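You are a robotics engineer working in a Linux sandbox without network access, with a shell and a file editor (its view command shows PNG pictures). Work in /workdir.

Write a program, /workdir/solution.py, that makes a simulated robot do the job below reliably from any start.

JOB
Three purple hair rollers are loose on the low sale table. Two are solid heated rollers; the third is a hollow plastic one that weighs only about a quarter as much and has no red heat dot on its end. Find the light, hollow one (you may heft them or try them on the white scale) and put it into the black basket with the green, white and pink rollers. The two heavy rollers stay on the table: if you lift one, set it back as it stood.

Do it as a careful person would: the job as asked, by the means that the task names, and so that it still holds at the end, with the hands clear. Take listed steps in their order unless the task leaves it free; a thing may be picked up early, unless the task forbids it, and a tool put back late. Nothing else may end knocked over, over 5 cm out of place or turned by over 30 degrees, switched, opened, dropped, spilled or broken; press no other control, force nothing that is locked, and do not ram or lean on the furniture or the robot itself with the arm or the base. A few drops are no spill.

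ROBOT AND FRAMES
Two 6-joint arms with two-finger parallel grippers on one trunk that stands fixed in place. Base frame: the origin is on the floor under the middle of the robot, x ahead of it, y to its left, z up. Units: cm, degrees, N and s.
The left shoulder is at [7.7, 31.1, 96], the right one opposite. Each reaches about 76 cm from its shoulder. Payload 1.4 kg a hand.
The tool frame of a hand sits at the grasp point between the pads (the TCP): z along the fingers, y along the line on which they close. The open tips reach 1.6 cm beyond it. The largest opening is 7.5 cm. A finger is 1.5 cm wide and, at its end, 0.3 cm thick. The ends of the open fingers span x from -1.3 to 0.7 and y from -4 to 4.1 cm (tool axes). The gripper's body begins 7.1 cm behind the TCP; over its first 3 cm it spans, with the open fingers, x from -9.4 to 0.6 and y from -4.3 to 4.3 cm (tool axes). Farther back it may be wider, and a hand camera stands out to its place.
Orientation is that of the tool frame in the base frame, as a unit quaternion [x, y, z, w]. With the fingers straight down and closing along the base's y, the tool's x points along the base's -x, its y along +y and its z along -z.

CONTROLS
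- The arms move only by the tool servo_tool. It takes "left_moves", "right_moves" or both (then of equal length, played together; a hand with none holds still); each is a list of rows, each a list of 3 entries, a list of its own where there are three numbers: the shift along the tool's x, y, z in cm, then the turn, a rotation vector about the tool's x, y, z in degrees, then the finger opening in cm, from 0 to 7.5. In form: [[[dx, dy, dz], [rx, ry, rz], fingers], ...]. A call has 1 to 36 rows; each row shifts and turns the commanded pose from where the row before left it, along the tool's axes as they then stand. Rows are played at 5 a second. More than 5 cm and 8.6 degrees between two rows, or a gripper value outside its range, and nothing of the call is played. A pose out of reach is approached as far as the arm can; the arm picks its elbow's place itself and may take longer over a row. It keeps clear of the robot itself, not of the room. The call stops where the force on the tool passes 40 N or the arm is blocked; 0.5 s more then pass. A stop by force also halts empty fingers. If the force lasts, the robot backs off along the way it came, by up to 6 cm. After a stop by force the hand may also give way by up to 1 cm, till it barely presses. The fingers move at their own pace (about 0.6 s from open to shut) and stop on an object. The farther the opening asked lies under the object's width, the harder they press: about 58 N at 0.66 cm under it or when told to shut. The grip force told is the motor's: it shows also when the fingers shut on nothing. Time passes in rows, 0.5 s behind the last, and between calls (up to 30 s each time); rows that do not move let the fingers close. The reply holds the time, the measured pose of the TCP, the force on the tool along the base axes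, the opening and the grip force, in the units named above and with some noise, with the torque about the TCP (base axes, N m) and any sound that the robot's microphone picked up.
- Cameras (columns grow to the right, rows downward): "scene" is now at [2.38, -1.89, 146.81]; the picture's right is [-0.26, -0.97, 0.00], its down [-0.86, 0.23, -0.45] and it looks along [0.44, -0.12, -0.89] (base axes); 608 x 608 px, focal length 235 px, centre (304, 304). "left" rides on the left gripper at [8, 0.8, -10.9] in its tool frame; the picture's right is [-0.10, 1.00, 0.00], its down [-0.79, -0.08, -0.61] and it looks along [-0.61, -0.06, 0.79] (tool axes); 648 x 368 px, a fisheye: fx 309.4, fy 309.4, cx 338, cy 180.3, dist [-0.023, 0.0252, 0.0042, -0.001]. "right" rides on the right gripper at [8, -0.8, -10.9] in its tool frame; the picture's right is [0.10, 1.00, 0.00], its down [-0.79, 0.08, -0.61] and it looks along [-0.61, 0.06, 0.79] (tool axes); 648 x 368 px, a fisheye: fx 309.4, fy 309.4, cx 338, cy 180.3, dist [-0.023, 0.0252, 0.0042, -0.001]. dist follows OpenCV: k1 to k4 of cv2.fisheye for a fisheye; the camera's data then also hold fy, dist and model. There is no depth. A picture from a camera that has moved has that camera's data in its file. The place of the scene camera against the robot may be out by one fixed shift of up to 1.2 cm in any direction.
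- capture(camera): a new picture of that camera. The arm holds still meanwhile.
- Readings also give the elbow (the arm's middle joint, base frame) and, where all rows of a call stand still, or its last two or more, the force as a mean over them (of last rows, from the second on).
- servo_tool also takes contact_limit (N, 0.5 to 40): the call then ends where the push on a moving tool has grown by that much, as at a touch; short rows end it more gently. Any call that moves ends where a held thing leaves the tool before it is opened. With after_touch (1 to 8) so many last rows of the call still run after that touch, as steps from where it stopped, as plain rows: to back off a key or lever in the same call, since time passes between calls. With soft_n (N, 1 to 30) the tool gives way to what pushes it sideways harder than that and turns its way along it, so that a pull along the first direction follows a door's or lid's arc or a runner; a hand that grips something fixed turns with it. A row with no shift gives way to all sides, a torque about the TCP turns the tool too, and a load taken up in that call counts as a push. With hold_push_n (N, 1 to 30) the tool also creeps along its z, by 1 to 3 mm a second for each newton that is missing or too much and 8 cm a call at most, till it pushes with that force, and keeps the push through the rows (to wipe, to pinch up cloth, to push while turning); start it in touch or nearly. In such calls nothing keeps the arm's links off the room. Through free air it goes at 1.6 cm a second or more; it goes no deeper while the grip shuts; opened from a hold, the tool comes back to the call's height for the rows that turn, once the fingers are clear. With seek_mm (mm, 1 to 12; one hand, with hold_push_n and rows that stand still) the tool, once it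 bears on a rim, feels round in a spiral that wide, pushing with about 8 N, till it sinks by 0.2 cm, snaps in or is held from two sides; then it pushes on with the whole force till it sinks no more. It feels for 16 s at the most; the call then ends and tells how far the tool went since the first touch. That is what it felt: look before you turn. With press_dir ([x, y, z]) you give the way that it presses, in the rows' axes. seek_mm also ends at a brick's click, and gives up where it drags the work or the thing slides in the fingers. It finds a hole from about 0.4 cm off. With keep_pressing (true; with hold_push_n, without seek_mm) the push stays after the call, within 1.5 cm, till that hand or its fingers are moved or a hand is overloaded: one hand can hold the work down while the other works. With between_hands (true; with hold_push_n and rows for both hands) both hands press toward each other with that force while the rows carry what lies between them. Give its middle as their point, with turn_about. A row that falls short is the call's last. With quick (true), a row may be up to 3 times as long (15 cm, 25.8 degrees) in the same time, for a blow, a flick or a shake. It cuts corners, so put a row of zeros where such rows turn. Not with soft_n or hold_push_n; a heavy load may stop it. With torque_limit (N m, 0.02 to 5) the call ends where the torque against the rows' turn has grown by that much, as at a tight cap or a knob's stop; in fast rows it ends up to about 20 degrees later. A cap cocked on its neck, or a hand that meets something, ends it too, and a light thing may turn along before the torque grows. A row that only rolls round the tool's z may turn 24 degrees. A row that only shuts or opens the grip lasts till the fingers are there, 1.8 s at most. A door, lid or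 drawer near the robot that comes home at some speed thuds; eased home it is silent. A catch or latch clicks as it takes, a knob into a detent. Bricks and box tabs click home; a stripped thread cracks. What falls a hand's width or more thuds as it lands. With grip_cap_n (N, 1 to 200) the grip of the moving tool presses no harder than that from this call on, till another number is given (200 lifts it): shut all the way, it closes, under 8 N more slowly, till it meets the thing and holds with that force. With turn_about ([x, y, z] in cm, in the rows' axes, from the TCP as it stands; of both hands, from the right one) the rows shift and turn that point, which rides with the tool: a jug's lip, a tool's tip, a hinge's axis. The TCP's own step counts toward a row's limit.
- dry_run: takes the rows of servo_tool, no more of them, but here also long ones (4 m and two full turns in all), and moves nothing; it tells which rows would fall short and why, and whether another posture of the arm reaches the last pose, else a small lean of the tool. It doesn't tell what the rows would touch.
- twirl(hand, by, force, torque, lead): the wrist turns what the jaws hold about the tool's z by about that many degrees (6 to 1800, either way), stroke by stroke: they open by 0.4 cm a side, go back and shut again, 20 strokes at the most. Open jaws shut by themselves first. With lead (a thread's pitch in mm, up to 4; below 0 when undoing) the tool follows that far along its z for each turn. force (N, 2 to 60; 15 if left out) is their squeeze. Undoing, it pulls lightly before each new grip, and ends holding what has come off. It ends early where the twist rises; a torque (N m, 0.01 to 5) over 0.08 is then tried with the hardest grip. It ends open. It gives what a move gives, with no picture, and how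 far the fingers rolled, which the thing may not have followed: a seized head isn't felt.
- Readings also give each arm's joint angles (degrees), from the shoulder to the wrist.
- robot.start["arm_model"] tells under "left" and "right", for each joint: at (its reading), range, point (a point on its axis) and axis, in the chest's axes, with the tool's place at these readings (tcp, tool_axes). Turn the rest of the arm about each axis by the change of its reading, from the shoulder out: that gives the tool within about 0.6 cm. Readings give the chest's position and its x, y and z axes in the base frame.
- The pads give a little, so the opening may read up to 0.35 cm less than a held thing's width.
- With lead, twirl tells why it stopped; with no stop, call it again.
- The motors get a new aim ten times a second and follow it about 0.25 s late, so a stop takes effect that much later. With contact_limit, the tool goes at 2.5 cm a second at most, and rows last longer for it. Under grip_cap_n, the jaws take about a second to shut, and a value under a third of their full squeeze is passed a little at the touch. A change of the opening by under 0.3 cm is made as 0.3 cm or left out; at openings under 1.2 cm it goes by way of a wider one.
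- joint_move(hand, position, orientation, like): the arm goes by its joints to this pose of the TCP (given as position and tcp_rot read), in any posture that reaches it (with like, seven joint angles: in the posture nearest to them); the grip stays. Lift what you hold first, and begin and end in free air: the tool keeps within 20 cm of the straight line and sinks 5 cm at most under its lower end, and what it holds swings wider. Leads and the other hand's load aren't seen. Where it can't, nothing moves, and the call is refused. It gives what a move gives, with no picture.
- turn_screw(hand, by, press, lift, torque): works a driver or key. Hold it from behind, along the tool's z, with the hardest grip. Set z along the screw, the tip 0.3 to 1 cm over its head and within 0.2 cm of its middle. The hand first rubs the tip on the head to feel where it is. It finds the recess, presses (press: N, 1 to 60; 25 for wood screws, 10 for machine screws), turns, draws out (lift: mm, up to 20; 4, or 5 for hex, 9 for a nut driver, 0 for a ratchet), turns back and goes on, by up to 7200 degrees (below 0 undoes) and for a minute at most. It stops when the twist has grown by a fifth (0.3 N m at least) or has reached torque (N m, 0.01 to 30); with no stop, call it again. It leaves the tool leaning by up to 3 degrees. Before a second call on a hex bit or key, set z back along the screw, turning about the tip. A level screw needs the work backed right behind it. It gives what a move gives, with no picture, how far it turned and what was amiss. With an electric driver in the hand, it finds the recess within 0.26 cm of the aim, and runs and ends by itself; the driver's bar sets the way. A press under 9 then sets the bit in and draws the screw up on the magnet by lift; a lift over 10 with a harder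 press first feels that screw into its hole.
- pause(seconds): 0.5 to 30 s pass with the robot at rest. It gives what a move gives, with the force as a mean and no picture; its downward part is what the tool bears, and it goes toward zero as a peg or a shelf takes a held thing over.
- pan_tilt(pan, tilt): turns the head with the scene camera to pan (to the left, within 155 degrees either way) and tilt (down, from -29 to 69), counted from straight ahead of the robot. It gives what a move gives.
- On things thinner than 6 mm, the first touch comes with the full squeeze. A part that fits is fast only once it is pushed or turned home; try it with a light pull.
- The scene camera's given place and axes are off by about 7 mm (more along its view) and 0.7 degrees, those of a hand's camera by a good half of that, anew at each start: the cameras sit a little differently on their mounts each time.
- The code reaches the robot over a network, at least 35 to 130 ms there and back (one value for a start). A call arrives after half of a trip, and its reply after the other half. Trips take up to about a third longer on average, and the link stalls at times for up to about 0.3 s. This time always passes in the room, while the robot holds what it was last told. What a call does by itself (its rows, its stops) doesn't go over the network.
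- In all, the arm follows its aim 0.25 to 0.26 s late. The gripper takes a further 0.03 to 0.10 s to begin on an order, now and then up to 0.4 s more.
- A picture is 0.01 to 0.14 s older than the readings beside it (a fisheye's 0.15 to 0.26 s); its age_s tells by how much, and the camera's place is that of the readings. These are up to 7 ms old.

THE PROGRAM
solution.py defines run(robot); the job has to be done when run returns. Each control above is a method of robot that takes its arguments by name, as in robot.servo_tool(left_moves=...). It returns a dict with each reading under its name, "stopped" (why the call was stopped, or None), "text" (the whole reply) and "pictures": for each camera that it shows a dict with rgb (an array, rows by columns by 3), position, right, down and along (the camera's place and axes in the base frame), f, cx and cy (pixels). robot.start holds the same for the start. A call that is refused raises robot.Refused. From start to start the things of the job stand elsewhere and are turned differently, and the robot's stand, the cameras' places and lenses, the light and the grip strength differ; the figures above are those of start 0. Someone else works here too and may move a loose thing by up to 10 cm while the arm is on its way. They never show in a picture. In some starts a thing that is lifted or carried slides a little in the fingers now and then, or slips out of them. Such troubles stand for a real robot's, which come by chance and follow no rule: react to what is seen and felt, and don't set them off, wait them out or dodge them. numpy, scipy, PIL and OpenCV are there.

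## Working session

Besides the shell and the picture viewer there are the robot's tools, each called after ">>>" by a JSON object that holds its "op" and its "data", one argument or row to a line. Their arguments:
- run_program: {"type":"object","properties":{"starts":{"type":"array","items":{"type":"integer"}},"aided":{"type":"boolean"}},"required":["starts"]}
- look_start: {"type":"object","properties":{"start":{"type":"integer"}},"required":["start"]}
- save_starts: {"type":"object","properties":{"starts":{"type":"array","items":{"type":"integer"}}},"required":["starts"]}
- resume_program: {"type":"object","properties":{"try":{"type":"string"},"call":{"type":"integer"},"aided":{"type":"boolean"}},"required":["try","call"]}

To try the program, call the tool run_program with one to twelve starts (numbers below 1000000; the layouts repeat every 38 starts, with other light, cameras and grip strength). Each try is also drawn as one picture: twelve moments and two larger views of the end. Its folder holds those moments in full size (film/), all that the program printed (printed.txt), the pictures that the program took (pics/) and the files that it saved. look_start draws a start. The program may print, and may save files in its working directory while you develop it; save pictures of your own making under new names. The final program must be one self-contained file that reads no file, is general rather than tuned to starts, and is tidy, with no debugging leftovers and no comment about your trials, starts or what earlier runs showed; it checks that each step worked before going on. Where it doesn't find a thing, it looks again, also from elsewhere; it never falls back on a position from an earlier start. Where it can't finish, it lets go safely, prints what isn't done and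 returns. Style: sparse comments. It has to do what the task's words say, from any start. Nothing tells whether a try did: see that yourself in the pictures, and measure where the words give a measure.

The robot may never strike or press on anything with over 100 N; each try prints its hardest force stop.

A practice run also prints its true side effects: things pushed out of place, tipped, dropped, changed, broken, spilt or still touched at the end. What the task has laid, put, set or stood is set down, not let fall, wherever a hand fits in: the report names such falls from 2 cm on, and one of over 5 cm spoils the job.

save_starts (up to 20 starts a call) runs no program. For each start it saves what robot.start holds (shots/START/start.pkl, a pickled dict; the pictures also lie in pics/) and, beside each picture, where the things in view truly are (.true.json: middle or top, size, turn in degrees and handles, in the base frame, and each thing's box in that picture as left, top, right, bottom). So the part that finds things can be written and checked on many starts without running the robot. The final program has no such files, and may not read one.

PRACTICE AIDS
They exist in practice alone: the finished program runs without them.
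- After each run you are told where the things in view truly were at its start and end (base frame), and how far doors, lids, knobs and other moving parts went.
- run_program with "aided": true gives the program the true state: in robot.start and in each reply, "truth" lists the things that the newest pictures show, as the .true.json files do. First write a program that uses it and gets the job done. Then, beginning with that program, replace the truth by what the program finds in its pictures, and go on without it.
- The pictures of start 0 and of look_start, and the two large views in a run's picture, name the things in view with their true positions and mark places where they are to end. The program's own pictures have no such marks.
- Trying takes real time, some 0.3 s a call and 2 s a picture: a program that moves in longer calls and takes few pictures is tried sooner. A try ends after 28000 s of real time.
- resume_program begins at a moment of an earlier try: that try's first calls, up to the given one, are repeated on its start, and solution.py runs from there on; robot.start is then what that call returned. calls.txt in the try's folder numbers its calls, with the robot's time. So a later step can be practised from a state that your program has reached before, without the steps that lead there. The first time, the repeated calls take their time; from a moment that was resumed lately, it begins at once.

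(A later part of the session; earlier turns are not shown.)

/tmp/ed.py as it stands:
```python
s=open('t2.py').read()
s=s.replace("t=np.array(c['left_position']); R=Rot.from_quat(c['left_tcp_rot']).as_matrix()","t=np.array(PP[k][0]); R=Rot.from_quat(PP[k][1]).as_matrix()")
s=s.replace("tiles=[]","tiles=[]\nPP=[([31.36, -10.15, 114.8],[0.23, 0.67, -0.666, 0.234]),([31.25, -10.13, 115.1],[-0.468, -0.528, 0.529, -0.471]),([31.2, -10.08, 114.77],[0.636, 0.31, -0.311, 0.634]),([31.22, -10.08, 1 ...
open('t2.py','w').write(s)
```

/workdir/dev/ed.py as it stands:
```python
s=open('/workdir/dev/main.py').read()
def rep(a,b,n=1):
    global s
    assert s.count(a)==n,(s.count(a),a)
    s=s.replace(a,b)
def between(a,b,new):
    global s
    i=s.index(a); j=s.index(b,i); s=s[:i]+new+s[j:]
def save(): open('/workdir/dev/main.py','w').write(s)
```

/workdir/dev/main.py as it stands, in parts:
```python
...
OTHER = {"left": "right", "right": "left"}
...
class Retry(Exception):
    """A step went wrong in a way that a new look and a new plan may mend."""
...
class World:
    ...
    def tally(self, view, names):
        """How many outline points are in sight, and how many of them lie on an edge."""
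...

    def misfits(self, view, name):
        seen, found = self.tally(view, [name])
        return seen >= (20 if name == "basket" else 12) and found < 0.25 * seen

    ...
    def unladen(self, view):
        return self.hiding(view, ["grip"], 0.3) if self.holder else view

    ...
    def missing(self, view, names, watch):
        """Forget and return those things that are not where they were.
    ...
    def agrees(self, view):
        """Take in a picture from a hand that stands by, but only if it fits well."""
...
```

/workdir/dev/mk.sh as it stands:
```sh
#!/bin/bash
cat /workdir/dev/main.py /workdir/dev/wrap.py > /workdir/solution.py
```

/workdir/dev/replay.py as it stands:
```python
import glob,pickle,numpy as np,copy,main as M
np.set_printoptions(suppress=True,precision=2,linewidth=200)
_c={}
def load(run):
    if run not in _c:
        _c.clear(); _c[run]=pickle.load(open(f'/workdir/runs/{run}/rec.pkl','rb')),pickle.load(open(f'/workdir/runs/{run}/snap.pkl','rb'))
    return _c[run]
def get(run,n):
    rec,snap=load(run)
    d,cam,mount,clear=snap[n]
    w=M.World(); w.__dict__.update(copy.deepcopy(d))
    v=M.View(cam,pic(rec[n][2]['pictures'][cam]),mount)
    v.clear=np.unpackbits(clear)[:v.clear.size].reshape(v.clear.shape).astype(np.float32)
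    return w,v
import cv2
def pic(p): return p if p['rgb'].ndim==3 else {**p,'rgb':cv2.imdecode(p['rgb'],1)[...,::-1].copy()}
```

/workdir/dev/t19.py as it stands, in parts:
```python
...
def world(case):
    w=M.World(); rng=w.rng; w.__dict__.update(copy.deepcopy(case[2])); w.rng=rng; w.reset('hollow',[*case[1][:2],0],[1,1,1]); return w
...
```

```bash
cd /workdir/dev; sed -n 900,1449p main.py
```

```text
        inset = cv2.distanceTransform(top, cv2.DIST_L2, 5)[::5, ::5] / 2
        self.table = cells[::5, ::5][inset > 4], inset[inset > 4]


# Planning

def risk(clearance):
    return 2 * np.exp(-np.maximum(clearance, -1) / 0.7) + 5 * np.maximum(-1 - clearance, 0)


class Planner:
    """Rates and chooses true tool poses."""

    def __init__(self, world):
        self.world = world
        self.spots, self.onward = np.zeros((0, 3)), np.zeros(0)

    def joints(self, hand, p, rot):
        """The joint readings at a true pose, and the reach left over."""
        error = self.world[hand]
        joints, slack = joints_for(hand, p - error[:3], rot)
        return joints - wrist_offsets(error), slack

    def margin(self, hand, p, rot):
        """Room to the nearest limit of the arm, in cm or in tens of degrees."""
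        joints, slack = self.joints(hand, p, rot)
        room = np.minimum(np.degrees(joints) - JOINT_RANGE[0], JOINT_RANGE[1] - np.degrees(joints))
        return np.minimum(slack, room.min(-1) / 10)

    def carried(self, hand, opening):
        held = [roller_points(self.world["grip"])] if self.world.holder == hand else []
        return np.vstack(hand_parts(hand, opening) + held)

    def clearance(self, balls, p, rot, without=()):
        points = p[..., None, :] + balls[:, :3] @ rot.swapaxes(-1, -2)
        gaps = points[..., 2] - RIM - balls[:, 3]
        low = gaps < 3
        beside = np.broadcast_to(self.world.outside_basket(p)[..., None] > 0, low.shape)
        gaps[low] = (self.world.distance(points[low], without, solid=beside[low])
                     - np.broadcast_to(balls[:, 3], low.shape)[low])
        return gaps.min(-1)

    def station_cost(self, hand, p, rot, opening, slant):
        """Cost of working at tool poses, of the last stretch down to them and of the way up."""
        path = [(p, rot)] + [raised(p, rot, lift, way) for lift in (2, 5) for way in {slant, 0}]
        margin = np.min([self.margin(hand, *pose) for pose in path], 0)
        cost = UNREACHABLE - margin
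        ok = margin > 0.25
        balls = np.vstack(hand_parts(hand, opening))
        gap = np.min([self.clearance(balls, q[ok], r[ok], ("hollow",)) for q, r in path], 0)
        swing = np.degrees(abs(joints_for(hand, p[ok], rot[ok])[0][:, 5]))
        cost[ok] = (np.minimum(risk(gap), 15) + 0.6 * UNREACHABLE * (gap < LEAST_GAP)
                    + 0.6 * np.exp(-margin[ok] / 0.5) + 0.1 * (swing / 90) ** 2)
        return cost

    @staticmethod
    def pick_pose(centre, heading, grip):
        rot = tool_axes(heading, resting_tilt(grip))
        return centre - apply(rot, grip[..., :3]), rot

    def pick_cost(self, hand, centre, heading, grip, opening):
        p, rot = self.pick_pose(centre, heading, grip)
        sight = centre + np.multiply.outer([0.3, 0.45, 0.6, 0.8], p + rot @ HAND_CAMERA - centre)
        hidden = self.world.distance(sight, ("hollow", "basket"), table=False).min(0) < 0.5
        return self.station_cost(hand, p, rot, opening, 1.0) + 0.25 * hidden

    def picks(self, hand, centres, grips, opening, around=None, span=115):
        """For each row of resting places and grips: the best heading and its cost."""
        centres, grips = centres.reshape(-1, 1, 3), grips.reshape(-1, 1, 5)
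        around = bearing(centres.mean((0, 1)) - arm_base(hand)) if around is None else around
        best, costs = minimise(lambda x: self.pick_cost(hand, centres, x[..., 0], grips, opening),
                               [around - span], [around + span], max(len(centres), len(grips)), 14)
        return best[:, 0], costs + risk((opening - held_width(grips[:, 0])) / 2 + 0.6)

    def adjusted_pick(self, plan):
        """The planned pick, turned and tilted a little to suit the latest estimates."""
        hand, centre, lying = plan.hand, self.world.roller().centre, "hollow" in self.world.lying

        def cost(x):
            return self.pick_cost(hand, centre, x[..., 0], leaning(plan.grip, x[..., 1]), plan.opening)

        heading = self.square_heading(hand, plan.grip) if lying else plan.heading
        heading, lean = improved(cost, vector(heading, 0), [0 if lying else 6, 3])
        return plan._replace(heading=heading, grip=leaning(plan.grip, lean))

    def square_heading(self, hand, grip):
        """The heading nearest to straight out that suits a grip on the lying roller."""
        radial = bearing(self.world.roller().centre - arm_base(hand))
        return radial + (self.world["hollow"][2] + grip[4] - radial + 90) % 180 - 90

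    def put_pose(self, place, grip):
        """The tool's pose at a place (along and across the basket, heading, drop, lean)."""
        foot = self.world.in_basket_frame(place[..., 0], place[..., 1])
        rot = tool_axes(place[..., 2], resting_tilt(grip) + place[..., 4])
        rise = np.minimum(abs(apply(rot, held_pose(grip)[1])[..., 2]), 1)
        height = (self.world.ground(foot) + np.maximum(place[..., 3], 0)
                  + HOLLOW.half * rise + HOLLOW.flange * np.sqrt(1 - rise ** 2))
        return foot + height[..., None] * UP - apply(rot, grip[..., :3]), rot

    def put_cost(self, hand, place, grip):
        p, rot = self.put_pose(place, grip)
        centre, axis = held_pose(grip)
        room = np.min([self.world.distance(p + apply(rot, centre + k * axis), ("hollow",), table=False)
                       for k in (-1.8, 1.8)], 0) - HOLLOW.flange
        drop, lean = np.maximum(place[..., 3], 0), place[..., 4] * ~by_ends(grip)
        return (self.station_cost(hand, p, rot, release_opening(grip), 0.0) + 0.7 * risk(room)
                + 0.4 * drop + np.where(upright(grip), 0.9, 0.2) * drop ** 2 + 0.008 * lean ** 2)

    def puts(self, hand, grips, spots=None, tries=40):
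        """For each row of grips and table spots: the best place and its cost. No spots: the basket."""
        world, grips = self.world, grips.reshape(-1, 1, 5)
        lean = 50 if by_ends(grips).any() else 14
        if spots is None:
            middle = vector([FREE_ROW], 0, bearing(world["basket"] - arm_base(hand)), 0, 0)
            span = np.array([1.5, 5, 115, 1.2 if upright(grips).all() else 3.5, lean])
        else:
            offset, yaw = spots - world["basket"] * [1, 1, 0], world["basket"][2]
            middle = vector(offset @ level(yaw), offset @ level(yaw + 90),
                            bearing(spots - arm_base(hand)), 0, 0)
            span = np.array([1, 1, 115, 0, lean])

        def tidied(x):
            return vector(x[..., 0], x[..., 1], x[..., 2], np.maximum(x[..., 3], 0),
                          x[..., 4] - np.clip(x[..., 4], -6, 6))

        best, costs = minimise(lambda x: self.put_cost(hand, tidied(x), grips), (middle - span)[:, None],
                               (middle + span)[:, None], max(len(grips), len(middle)), tries)
        return tidied(best), costs

    def adjusted_put(self, hand, place):
        """A planned place, changed a little to suit the latest estimates, and its cost."""
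        def cost(x):
            return self.put_cost(hand, x, self.world["grip"])

        place = improved(cost, place, [0.6, 0.6, 3, 0.8, 5])
        return place, cost(place[None])[0]

    def plan(self, relay_cost):
        """The next pick; also rates the table spots at which the roller could change hands."""
        world, roller = self.world, self.world.roller()
        lying = "hollow" in world.lying
        picks, finals, direct = [], [], []
        for hand in SIDE:
            for grips, grip_costs, firm in grip_choices(lying):
                limits = (self.square_heading(hand, grips[0]), 0) if lying else ()
                options = [(*self.picks(hand, roller.centre, grips, opening, *limits), opening)
                           for opening in {OPEN, release_opening(grips)}]
                put_costs = self.puts(hand, grips)[1] if firm else [UNREACHABLE] * len(grips)
                for k, put_cost in enumerate(put_costs):
                    headings, costs, opening = min(options, key=lambda option: option[1][k])
                    pick = Pick(costs[k] + grip_costs[k], hand, grips[k], headings[k], opening, firm)
                    picks.append(pick)
                    direct.append(pick._replace(cost=pick.cost + put_cost))
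                    finals.append(pick._replace(cost=grip_costs[k] + put_cost))

        def cheapest(options, count):
            return sorted(options, key=lambda option: option.cost)[:count]

        spots, inset = world.table
        free = (world.room_at(spots, "hollow") > 4) & (world.outside_basket(spots + RIM * UP) > 3)
        self.spots, relayed = spots[free], []
        if free.any():
            centres = self.spots + roller.centre[2] * UP
            self.onward = np.min([self.picks(final.hand, centres, final.grip, OPEN)[1] + final.cost
                                  for final in cheapest(finals, 4)], 0)
            self.onward += (relay_cost + 1.5 * np.exp(-inset[free] / 3)
                            + 0.004 * np.linalg.norm(centres - roller.centre, axis=1))
            for hand in SIDE:
                for pick in cheapest([pick for pick in picks if pick.hand == hand], 3):
                    costs = self.puts(hand, pick.grip, self.spots, 16)[1] + self.onward
                    relayed.append(pick._replace(cost=pick.cost + costs.min()))
        return cheapest(direct + relayed, 1)[0]

    def place(self, hand, basket):
        """Where best to set the roller down as it is held now, and at what cost."""
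        grip, options = self.world["grip"], []
        if basket:
            options.append(self.puts(hand, grip, None, 600))
        if len(self.spots):
            places, costs = self.puts(hand, grip, self.spots, 24)
            options.append((places, costs + np.minimum(self.onward, 10)))
        if not options:
            return np.zeros(5), UNREACHABLE
        places, costs = (np.concatenate(part) for part in zip(*options))
        return places[costs.argmin()], costs.min()

    def sweep(self, hand, start, end):
        """Poses from one to another: straight where the arm can, else by its joints."""
        twist = turn_between(start[1], end[1])
        count = int(max(np.linalg.norm(end[0] - start[0]) / 0.7, np.linalg.norm(twist) / 1.5)) + 2
        share = np.linspace(0, 1, count)[:, None]
        p, rot = start[0] + share * (end[0] - start[0]), start[1] @ turn(share * twist)
        margin = self.margin(hand, p, rot)
        if margin.min() < min(margin[0], margin[-1], 0.3) - 0.05:
            first, last = (self.joints(hand, *pose)[0] for pose in (start, end))
            _, p, rot = links_for(hand, first + share * (last - first))
            p, rot = corrected(hand, p, rot, self.world[hand])
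        return p, rot

    def within_reach(self, hand, p, rot):
        nearer = p + np.arange(0, 16, 0.1)[:, None] * inward(hand, p, rot)
        return nearer[np.argmax(self.margin(hand, nearer, rot[None]) > 0.2)], rot

    def route(self, hand, start, end, opening):
        """Waypoints to a pose, by the lowest way that keeps clear of things."""
        balls = self.carried(hand, opening)

        def gaps(waypoints):
            legs = [self.sweep(hand, a, b) for a, b in zip([start] + waypoints, waypoints)]
            return np.concatenate([self.clearance(balls, *leg) for leg in legs])

        def aloft(pose, height):
            if height <= pose[0][2]:
                return []
            return [self.within_reach(hand, *raised(*pose, lift))
                    for lift in np.arange(height - pose[0][2], 0, -5)[::-1]]

        ends = min(self.clearance(balls, *start), self.clearance(balls, *end))
        rated = []
        for height in (0, *np.arange(TABLE + 8, TABLE + 27, 2)):
            rise, fall = aloft(start, height), aloft(end, height)[::-1]
            waypoints = rise + fall + [end]
            cruise = self.clearance(balls, *self.sweep(hand, (rise or [start])[-1], (fall + [end])[0]))
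            worst = min(gaps(waypoints).min() - min(ends, 1.5) + 0.3, cruise.min() - 2)
            if worst >= 0:
                return waypoints
            rated.append((worst, waypoints))
        return max(rated, key=lambda option: option[0])[1]


# Doing it

class Job:
    def __init__(self, robot):
        self.robot = robot
        self.readings = dict(robot.start)
        self.world = World()
        self.planner = Planner(self.world)
        self.fingers = {hand: OPEN for hand in SIDE}
        self.lead = {hand: np.zeros(6) for hand in SIDE}
        self.firm = True
        self.toward = self.readings["head pan, tilt"][0]
        self.mounts = {"scene": (np.zeros(3), np.eye(3))}
        for hand in SIDE:
            (p, rot), picture = self.reading(hand), robot.start["pictures"][hand]
            self.mounts[hand] = rot.T @ (picture["position"] - p), rot.T @ picture_axes(picture)

    def reading(self, hand):
        return (np.array(self.readings[hand + "_position"], float),
                Rotation.from_quat(self.readings[hand + "_tcp_rot"]).as_matrix())

    def pose(self, hand):
        return corrected(hand, *self.reading(hand), self.world[hand])

    def opening(self, hand):
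        return self.readings[hand + "_opening"]

    def servo(self, hand, rows, **options):
        for k in range(0, len(rows), 36):
            reply = self.robot.servo_tool(**{hand + "_moves": rows[k:k + 36]}, **options)
            self.readings.update(reply)
            if reply["stopped"]:
                self.lead[hand] = np.zeros(6)
            if self.world.holder == hand and self.opening(hand) < 2.5:
                self.world.holder = None
                raise Retry("the roller slipped out of the fingers")
            if reply["stopped"]:
                raise Retry("the move was " + reply["stopped"])

    def move(self, hand, waypoints, step=2.5, start=None):
        """Through true tool poses at about `step` cm a row, leading each joint by its play."""
        poses = [start or self.pose(hand)] + waypoints
        legs = [self.planner.sweep(hand, a, b) for a, b in zip(poses, waypoints)]
        p, rot = (np.concatenate(part) for part in zip(*legs))
        effort = np.maximum(np.linalg.norm(np.diff(p, axis=0), axis=1) / step,
                            np.linalg.norm(turn_between(rot[:-1], rot[1:]), axis=1) / (2 * step))
        effort = np.r_[0, np.cumsum(effort + 1e-6)]
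        share = np.linspace(0, 1, int(1.3 * effort[-1]) + 4)
        share -= 0.6 * np.sin(2 * np.pi * share) / (2 * np.pi)
        joints = np.array([np.interp(share * effort[-1], effort, joint)
                           for joint in self.planner.joints(hand, p, rot)[0].T]).T
        leads = [self.lead[hand]]
        for change in np.diff(joints, axis=0):
            leads.append(np.clip(leads[-1] + 8 * change, -JOINT_PLAY, JOINT_PLAY))
        self.lead[hand] = leads[-1]
        drift = 0.1 + 0.009 * step * effort[-1]
        self.world.loosen(hand, [drift] * 3 + [2 * drift] * 3)
        self.servo(hand, self.rows(hand, joints + leads) + [self.rest(hand)])

    def rows(self, hand, joints):
        _, p, rot = links_for(hand, joints)
        shifts = apply(rot[:-1].swapaxes(1, 2), np.diff(p, axis=0))
        return [[shift.tolist(), twist.tolist(), self.fingers[hand]]
                for shift, twist in zip(shifts, turn_between(rot[:-1], rot[1:]))]

    def rest(self, hand):
        return [[0, 0, 0], [0, 0, 0], self.fingers[hand]]

    def step(self, hand, pose):
        """A short, slow move; it is taken back if the hand is held up or down."""
        before = self.pose(hand)
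        shift, twist = pose[0] - before[0], turn_between(before[1], pose[1])
        if np.linalg.norm(shift) > 8 or np.linalg.norm(twist) > 18:
            raise Retry("the hand is too far from its aim")
        balls = np.vstack(hand_parts(hand, self.opening(hand)))
        if self.planner.clearance(balls, *pose, ("hollow",)) < LEAST_GAP - 0.3:
            raise Retry("there is no room for the hand")
        self.move(hand, [pose], 0.8)
        if (self.pose(hand)[0][2] - pose[0][2]) * np.sign(before[0][2] - pose[0][2]) > 1.7:
            self.move(hand, [before], 0.8, start=pose)
            raise Retry("something is in the hand's way")

    def descend(self, hand, target, lifts, slant, watch=()):
        """Down to `target()`; each step also makes up for the last, so the joints need not reverse."""
        steps, tolerance = [], 0.9
        for _ in range(3):
            for lift in lifts:
                aim = self.planner.within_reach(hand, *raised(*target(lift > 0), lift, slant))
                self.step(hand, aim)
                steps.append((aim, self.pose(hand)))
                self.look_around(hand, watch)
            if lifts == (0,) and all(got[0][2] - aim[0][2] > 0.4 for aim, got in steps[-2:]):
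                # It rests on something: take the pressure off.
                for aim, got in steps[-2:]:
                    self.move(hand, [got], 0.8, start=aim)
                tolerance = 1.5 if self.world.holder else tolerance
                break
            miss = self.pose(hand)[0] - self.planner.within_reach(hand, *target())[0]
            if abs(miss[2]) < 0.35 and np.hypot(miss[0], miss[1]) < 0.55:
                break
            lifts = (0,) if miss[2] > 0.2 else (2.2, 0.9, 0)
        if np.linalg.norm(self.pose(hand)[0] - target()[0]) > tolerance:
            raise Retry("the hand does not get to its aim")

    def go(self, hand, waypoints, step):
        self.move(hand, waypoints, step)
        if np.linalg.norm(self.pose(hand)[0] - waypoints[-1][0]) > 3:
            raise Retry("the hand stopped short")

    def withdraw(self, hand):
        """Straight up, till the hand and what it holds are above everything on the table."""
        p, rot = self.pose(hand)
        balls = self.planner.carried(hand, self.opening(hand))
        lift = RIM + 0.5 - (p[2] + balls[:, :3] @ rot[2] - balls[:, 3]).min()
        if lift > 0.5:
            self.go(hand, [self.planner.within_reach(hand, *raised(p, rot, part))
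                           for part in np.arange(lift, 0, -3)[::-1]], 1.0)

    def travel(self, hand, pose):
        self.go(hand, self.planner.route(hand, self.pose(hand), pose, self.opening(hand)),
                1.8 if self.world.holder == hand else 2.5)

    def set_fingers(self, hand, opening, force=GRIP_FORCE):
        """The joints' lead is taken out first, or the jolt of the fingers lets the arm sink by it."""
        joints = joints_for(hand, *self.reading(hand))[0]
        rows = self.rows(hand, joints + [self.lead[hand], np.zeros(6)])
        self.lead[hand], self.fingers[hand] = np.zeros(6), round(float(opening), 1)
        self.servo(hand, rows + [self.rest(hand)] * 2, grip_cap_n=force)

    def view(self, camera):
        """A new picture, less what the arms cover."""
        world = self.world
        view = View(camera, self.robot.capture(camera=camera)["pictures"][camera], self.mounts[camera])
        groups = []
        for hand in SIDE:
            own = hand == camera
            world.frames[hand] = view.frame if own else self.reading(hand)
            p, rot = corrected(hand, *world.frames[hand], world[hand])
            parts = hand_parts(hand, self.opening(hand))[:3 if own else None]
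            margin = 0.25 if own else 0.5
            groups += [np.c_[p + part[:, :3] @ rot.T, part[:, 3] + margin] for part in parts]
            if not own:
                groups += arm_parts(hand, joints_for(hand, *self.reading(hand))[0])
        return view.without(groups, world.eye(view))

    def look(self, camera, watch=()):
        view = self.view(camera)
        if camera == self.world.holder:
            self.world.measure_grip(view)
        lost = self.world.update(view, watch)
        if lost:
            raise Retry("not where it was: " + ", ".join(lost))
        return view

    def look_around(self, hand, watch):
        """With all three cameras; gives the working hand's view."""
        world = self.world
        if self.pose(hand)[0][2] < RIM:
            watch = [name for name in watch if name != "basket"]
        own = self.look(hand, watch)
        self.look("scene", watch)
        view = self.view(OTHER[hand])
        if world.agrees(view) and world.missing(world.unladen(view), watch, watch):
            raise Retry("not where it was: " + ", ".join(watch))
        return own

    def park(self, hand):
        """Beside the head camera's line of sight to the table, the hand camera facing it."""
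        base, sign = arm_base(hand), SIDE[hand]
        aside = sign * base @ level(self.toward + 90)
        swing = self.toward + sign * np.degrees(np.arcsin(np.clip((32 - aside) / 28, -1, 0.7)))
        p = base + 31 * level(swing) + 7 * UP
        facing = np.clip(bearing(65 * level(self.toward + 10) - p), swing - 50, swing + 50)
        if np.linalg.norm(self.pose(hand)[0] - p) > 4:
            self.travel(hand, (p, tool_axes(facing, 32)))
        if self.fingers[hand] == 0 and hand != self.world.holder:
            self.set_fingers(hand, OPEN)

    def survey(self):
        """With the hands aside, find everything; look from elsewhere for what is missing."""
        world = self.world
        pan, tilt = self.readings["head pan, tilt"]
        for k, offset in enumerate((0, 0, -20, 20, -40, 40)):
            if k:
                if "basket" in world.known:
                    self.toward = float(np.clip(bearing(world["basket"]) + offset / 3, -50, 10))
                    pan = self.toward
                self.readings.update(self.robot.pan_tilt(pan=float(pan + offset), tilt=52))
                world.loosen("scene", [0.5] * 3 + [0.3] * 3)
            for hand in SIDE:
                if hand != world.holder or k > 1:
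                    self.park(hand)
            find = world.find_again if world.table else world.find_first
            if find([self.view(camera) for camera in self.mounts]):
                return
        if not (world.table and "basket" in world.known and (world.holder or "hollow" in world.known)):
            raise GiveUp("could not find the basket and the hollow roller")

    def pick(self, plan):
        world, planner, hand = self.world, self.planner, plan.hand

        def target(adjust=False):
            nonlocal plan
            plan = planner.adjusted_pick(plan) if adjust else plan
            return planner.pick_pose(world.roller().centre, plan.heading, plan.grip)

        self.set_fingers(hand, plan.opening)
        lift = TABLE + 12.5 - world.roller().centre[2] - np.linalg.norm(plan.grip[:3])
        self.travel(hand, planner.within_reach(hand, *raised(*target(), lift, 1.0)))
        if world.dot_score(self.look_around(hand, ["hollow"]), "hollow") > CLEAR_DOT:
            world.table = None
            raise Retry("this roller has a red dot")
        self.descend(hand, target, (6, 3.5, 1.2, 0)["hollow" not in world.lying:], 1.0, ["hollow"])
        self.set_fingers(hand, 0, GRIP_FORCE if plan.firm else PINCH_FORCE)
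        p, rot = self.pose(hand)
        grip = np.r_[rot.T @ (world.roller().centre - p) * [1, 0, 1], plan.grip[3:]]
        if not -1.5 < self.opening(hand) - held_width(grip) < 0.6:
            raise Retry("the fingers did not close on the roller")
        self.step(hand, planner.within_reach(hand, *raised(p, rot, 2.8)))
        world.reset("grip", grip, [0.5, 0.4, 0.5, 2.5, 1])
        world.known.discard("hollow")
        world.holder, self.firm = hand, plan.firm

    def put(self, hand, basket):
        world, planner = self.world, self.planner

        def target(adjust=False):
            nonlocal place, cost
            place, cost = planner.adjusted_put(hand, place) if adjust else (place, cost)
            if cost > UNREACHABLE / 2:
                raise Retry("there is no way to set the roller down as it is held")
            return planner.put_pose(place, world["grip"])

        self.look(hand)
        for _ in range(3):
            grip = world["grip"]
            place, cost = planner.place(hand, basket)
            inside = world.outside_basket(world.in_basket_frame(place[0], place[1])) < 0
            lifts = (8.8, 7.3, 3.5, 1.2, 0) if inside else (2.8, 1.2, 0)
            watch = ["basket"] if inside else []
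            self.travel(hand, planner.within_reach(hand, *raised(*target(), lifts[0])))
            self.look_around(hand, watch)
            if np.all(abs(world["grip"] - grip) < [0.6, 0.6, 0.6, 6, 6]):
                break
        self.descend(hand, target, lifts[1:], 0.0, watch)
        self.let_go(hand)

    def let_go(self, hand):
        world = self.world
        p, rot = self.pose(hand)
        centre, axis = held_pose(world["grip"])
        world.holder = None
        world.reset("hollow", [*(p + rot @ centre)[:2], bearing(rot @ axis)], [0.7, 0.7, 10])
        world.known.add("hollow")
        world.lying -= {"hollow"}
        if abs(rot[2] @ axis) < 0.5:
            world.lying.add("hollow")
        self.set_fingers(hand, release_opening(world["grip"]))
        self.withdraw(hand)

    def back_off(self):
        for hand in SIDE:
            if hand != self.world.holder and self.fingers[hand] == 0 and self.opening(hand) > 1:
                self.set_fingers(hand, min(self.opening(hand) + SLACK, OPEN))
            p, rot = self.pose(hand)
            if self.planner.joints(hand, p, rot)[1] < 0.05:
                self.servo(hand, [[(0.6 * inward(hand, p, rot) @ rot).tolist(), *self.rest(hand)[1:]]])
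            self.withdraw(hand)

    def delivered(self):
        return not self.world.holder and self.world.outside_basket(self.world.roller().centre) < -1

    def do(self):
        world = self.world
        puts, troubled = 0, False
        for rounds_left in range(ROUNDS, -1, -1):
            try:
                if troubled:
                    self.back_off()
                self.survey()
                if self.delivered():
                    if world.lying - {"hollow"}:
                        raise GiveUp("the hollow roller is in the basket, but a heated one lies flat")
                    return
                if not rounds_left:
                    break
                if not world.holder:
                    plan = self.planner.plan(relay_cost=0.3 + 0.5 * puts)
                    if plan.cost > UNREACHABLE / 2:
                        raise GiveUp("the hollow roller is out of reach")
                    self.pick(plan)
                self.put(world.holder, basket=self.firm)
                puts, troubled = puts + self.firm, False
            except Retry as trouble:
                print("Trying again:", trouble)
                troubled = True
        raise GiveUp("the hollow roller is still not in the basket")

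    def stand_down(self):
        """Leave whatever is held on the table and take the hands away."""
        for _ in range(4):
            try:
                self.back_off()
                if self.world.holder:
                    self.put(self.world.holder, basket=False)
                for hand in SIDE:
                    self.park(hand)
                return
            except (Retry, self.robot.Refused) as trouble:
                print("While standing down:", trouble)


def run(robot):
    job = Job(robot)
    try:
        job.do()
        print("Done: the hollow roller is in the basket.")
    except (GiveUp, robot.Refused) as trouble:
        job.stand_down()
        print("Not done:", trouble)
```

```bash
cd /workdir/dev; cat t33.py; cat wrap.py | head -120; ls ../runs | tail -30
```

```text
import replay as R, main as M, numpy as np, sys, glob, os, re
from main import *
for d in sorted(sum([glob.glob('/workdir/runs/'+p) for p in sys.argv[1:]],[])):
    run=os.path.basename(d)
    rec,snap=R.load(run)
    log=open(d+'/log.txt').read()
    # calls during picks
    inpick=set(); on=False
    for l in log.splitlines():
        if l.startswith('> '): on=l.startswith('> pick')
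        m=re.match(r'#(\d+) (see|idle)',l)
        if on and m: inpick.add(int(m.group(1)))
    for n in sorted(inpick&set(snap)):
        w,v=R.get(run,n)
        w.fit(v)
        if 'hollow' not in w.known: continue
        seen,found=w.tally(v,['hollow'])
        hv=w.hiding(v,w.known-{'basket','hollow'},0.3)
        eye=w.eye(v); th=w.roller()
        outer=probes(th,eye)[1]; uv=v.project(outer,eye)
        spill=(sample(v.masks['purple'],uv)*sample(hv.clear,uv)).mean()
        here=overlap(hv,th,eye)
        vals=w.grid(w['hollow'],12,1.0); vals=vals[np.linalg.norm((vals-w['hollow'])[:,:2],axis=1)>3]
        vals=vals[w.distance(vals*[1,1,0]+(TABLE+2)*UP,('hollow',),table=False,solid=True)>1.5]
        sc=overlap(hv,w.parts('hollow',w.variants('hollow',vals))[0],eye)
        lost=w.absent(v,"hollow") or w.misfits(v,"hollow") or w.strayed(v,"hollow")
        if spill>0.25 or sc.max()>max(here,0.3) or lost or (seen>=12 and found<0.45*seen):
            print(run,n,v.camera,f'fit {found}/{seen} spill {spill:.2f} here {here:.2f} else {sc.max():.2f}',(vals[sc.argmax()]-w['hollow'])[:2],'LOST'*int(lost))


# ---- development wrapper ----
import pickle, time, traceback, copy
np.set_printoptions(suppress=True, precision=2, linewidth=200)
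_L = open("log.txt", "w")
_REC = []
_SNAP = {}
def log(*a):
    _L.write(" ".join(str(x) for x in a) + "\n"); _L.flush()

class Spy:
    def __init__(s, robot):
        s.r = robot; s.start = robot.start; s.Refused = robot.Refused; s.n = 0; s.truth = robot.start.get("truth"); s.t = 0; s.pics = 0
        _REC.append(("start", {}, {k: v for k, v in robot.start.items()}))
    def __getattr__(s, name):
        f = getattr(s.r, name)
        def call(**kw):
            s.n += 1
            try:
                r = f(**kw)
            except s.Refused as e:
                log(f"#{s.n} {name} REFUSED {e}"); raise
            _REC.append((name, kw, r))
            if r.get("truth"): s.truth = r["truth"]
            s.t = r.get("time_s", s.t)
            if name == "servo_tool":
                h = "left" if "left_moves" in kw else "right"
                log(f"#{s.n} t={s.t} {h} {len(kw[h+'_moves'])} rows -> {r[h+'_position']} op {r[h+'_opening']} gf {r[h+'_gripper_force']} F {r[h+'_ft_force']} {r['stopped'] or ''}",
                    *[l for l in r["text"].splitlines() if any(w in l.lower() for w in ("sound", "short", "heard", "thud", "left the"))])
            elif name == "capture":
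                s.pics += 1
            else:
                log(f"#{s.n} {name} {kw}")
            return r
        return call

def _overlay(world, view, n):
    img = cv2.cvtColor(view.picture["rgb"], cv2.COLOR_RGB2BGR).copy()
    img[view.clear == 0] = (img[view.clear == 0] * 0.7).astype(np.uint8) + np.uint8([40, 0, 0])
    img = cv2.resize(img, None, fx=2, fy=2, interpolation=cv2.INTER_CUBIC)
    eye = view.eye(world[view.camera])
    for name in sorted(world.known) + ['grip'] * bool(world.holder):
        for thing in world.parts(name):
            for u, v in view.project(outline(thing, eye[0])[0], eye):
                if abs(u) < 2000 and abs(v) < 2000:
                    cv2.circle(img, (int(2 * u + 1), int(2 * v + 1)), 1, (0, 255, 255) if name in ("hollow", "grip") else (0, 0, 255), -1)
    cv2.imwrite(f"v{n:03d}_{view.camera}.jpg", img, [cv2.IMWRITE_JPEG_QUALITY, 80])

def _install(spy, job):
    vinit = View.__init__
    def vi(self, *a):
        vinit(self, *a); self.n = spy.n
    View.__init__ = vi
    search = World.search
    def se(self, views, name, values, steps, lying=None):
        r = search(self, views, name, values, steps, lying)
        if len(views) > 1 and name == "hollow": log(f"   fit search {'lying' if lying else 'up'} {r[0]} {r[1]:.2f}")
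        return r
    World.search = se
    def report(self, view):
        out = ""
        cands = [t for t in spy.truth or [] if t["name"] == "hair roller"]
        est = None
        if self.holder:
            p, rot = job.pose(self.holder); est = p + rot @ self["grip"][:3]
            out += f" held {self[self.holder]}" * (view.camera != self.holder)
        elif "hollow" in self.known:
            est = self.roller().centre
        if est is not None:
            out += f" hollow {est}" * (not self.holder)
            if cands:
                c = min(cands, key=lambda t: np.linalg.norm(t["centre"] - est))
                out += f" off {est - c['centre']} tilt {c.get('tilt')}"
        for t in spy.truth or []:
            if t["name"] == "roller basket" and "basket" in self.known:
                e = self["basket"] - [*t["centre"][:2], t["yaw"]]; e[2] = (e[2] + 90) % 180 - 90
                out += f" basket off {e}"
        return out
    update = World.update
    def upd(self, view, watch=()):
        if not self.known: return update(self, view, watch)
        if view.n not in _SNAP: _SNAP[view.n] = (copy.deepcopy(self.__dict__), view.camera, view.mount, np.packbits(view.clear > 0))
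        t = time.process_time()
        lost = update(self, view, watch)
        t = time.process_time() - t
        log(f"#{view.n} see {view.camera} {t:.1f}s err {self[view.camera]} lost {lost or ''}" + report(self, view))
        _overlay(self, view, view.n)
        return lost
    World.update = upd
    def trace(cls, name, show=lambda r: ""):
        f = getattr(cls, name)
        def g(self, *a, **k):
            t = time.process_time()
            if cls is Job: log(f"> {name}", *[x for x in a if isinstance(x, str)])
            r = f(self, *a, **k)
            if show(r): log(f"< {name} {time.process_time()-t:.1f}s {show(r)}")
            return r
        setattr(cls, name, g)
    trace(Planner, "plan", lambda p: f"{p.hand} cost {p.cost:.2f} grip {p.grip} heading {p.heading:.0f} op {p.opening}")
    trace(Planner, "route", lambda w: " ".join(str(p) for p, _ in w))
    trace(Planner, "place", lambda r: f"{r[0]} cost {r[1]:.2f}")
    imp = improved
    def im(cost, x, span):
        r = imp(cost, x, span)
        if r is not x: log(f"< adjust {r - x} cost {cost(x[None, None])[0, 0]:.2f} -> {cost(r[None, None])[0, 0]:.2f}")
        return r
    globals()["improved"] = im
    ident = World.identify
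    def idn(self, views):
        r = ident(self, views)
        if self.known.issuperset(ROLLERS): log(f"< identify {r}", *[f"{sum(self.dot_score(v, n) for v in views):.3f}" for n in ROLLERS])
        return r
    World.identify = idn
    agrees = World.agrees
    def ag(self, view):
        if view.n not in _SNAP: _SNAP[view.n] = (copy.deepcopy(self.__dict__), view.camera, view.mount, np.packbits(view.clear > 0))
        r = agrees(self, view)
        log(f"#{view.n} idle {view.camera} err {self[view.camera]} {'ok' if r else 'REJECTED'}" + report(self, view))
        _overlay(self, view, view.n)
024_start1
024_start2
024_start21
024_start26
024_start28
024_start9
025_start76
025_start79
025_start80
025_start81
025_start82
025_start83
025_start84
025_start85
025_start86
025_start87
025_start88
025_start89
026_start100
026_start101
026_start105
026_start90
026_start91
026_start92
026_start93
026_start94
026_start95
026_start96
026_start98
026_start99
```

```bash
cd /workdir/dev; python t33.py '022_start103' '026_start92' 2>&1 | tail -30; cat ../runs/026_start92/printed.txt
```

```text
022_start103 12 left fit 15/40 spill 0.40 here 0.09 else 0.42 [-8.  0.] LOST
022_start103 13 scene fit 0/9 spill 0.10 here -0.13 else 0.83 [-8.  1.] LOST
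022_start103 14 right fit 0/0 spill 0.00 here -0.12 else 0.44 [-9.  0.] LOST
022_start103 16 left fit 11/38 spill 0.70 here 0.01 else 0.68 [-5. -2.] LOST
022_start103 17 scene fit 0/9 spill 0.10 here -0.13 else 0.84 [-8.  1.] LOST
022_start103 18 right fit 0/0 spill 0.00 here -0.12 else 0.43 [-9.  0.] LOST
022_start103 20 left fit 12/38 spill 0.70 here 0.26 else 0.55 [-6. -2.] 
022_start103 21 scene fit 0/6 spill 0.10 here -0.06 else 0.62 [-8.  1.] LOST
022_start103 22 right fit 0/0 spill 0.00 here -0.12 else 0.43 [-9.  0.] LOST
026_start92 12 left fit 6/40 spill 0.20 here -0.39 else 1.00 [ 5. -7.] LOST
026_start92 22 right fit 0/0 spill 0.00 here 0.19 else 0.37 [4. 5.] 
026_start92 26 right fit 0/0 spill 0.00 here 0.13 else 0.45 [4. 5.] LOST
026_start92 34 left fit 28/28 spill 0.00 here 0.69 else 0.77 [ 1. -3.] 
026_start92 36 right fit 0/0 spill 0.00 here 0.18 else 0.36 [4. 5.] 
026_start92 40 right fit 0/0 spill 0.00 here 0.16 else 0.49 [4. 5.] LOST
026_start92 50 right fit 0/0 spill 0.00 here 0.14 else 0.36 [4. 5.] 
026_start92 54 right fit 0/0 spill 0.00 here 0.13 else 0.47 [4. 5.] LOST
026_start92 66 right fit 0/0 spill 0.00 here 0.09 else 0.37 [4. 5.] 
026_start92 70 right fit 0/0 spill 0.00 here -0.01 else 0.30 [4. 4.] 
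Trying again: not where it was: hollow
Trying again: not where it was: hollow
Trying again: not where it was: hollow
Done: the hollow roller is in the basket.
calls 104 pictures 68 t 149.5
```

```bash
cd /workdir/dev; cp main.py main_v7.py; python - <<'E'
from ed import *
rep('''    def misfits(self, view, name):
''','''    def confirmed(self, view, name):
        seen, found = self.tally(view, [name])
        return found >= max(20, 0.75 * seen)

    def misfits(self, view, name):
''')
rep('''        view = self.view(OTHER[hand])
        if world.agrees(view) and world.missing(world.unladen(view), watch, watch):
            raise Retry("not where it was: " + ", ".join(watch))
''','''        unsure = [name for name in watch if not world.confirmed(world.unladen(own), name)]
        view = self.view(OTHER[hand])
        if world.agrees(view) and world.missing(world.unladen(view), unsure, unsure):
            raise Retry("not where it was: " + ", ".join(unsure))
''')
save()
E
./mk.sh; python -c "import ast;ast.parse(open('/workdir/solution.py').read())"
```

```text
(no output)
```

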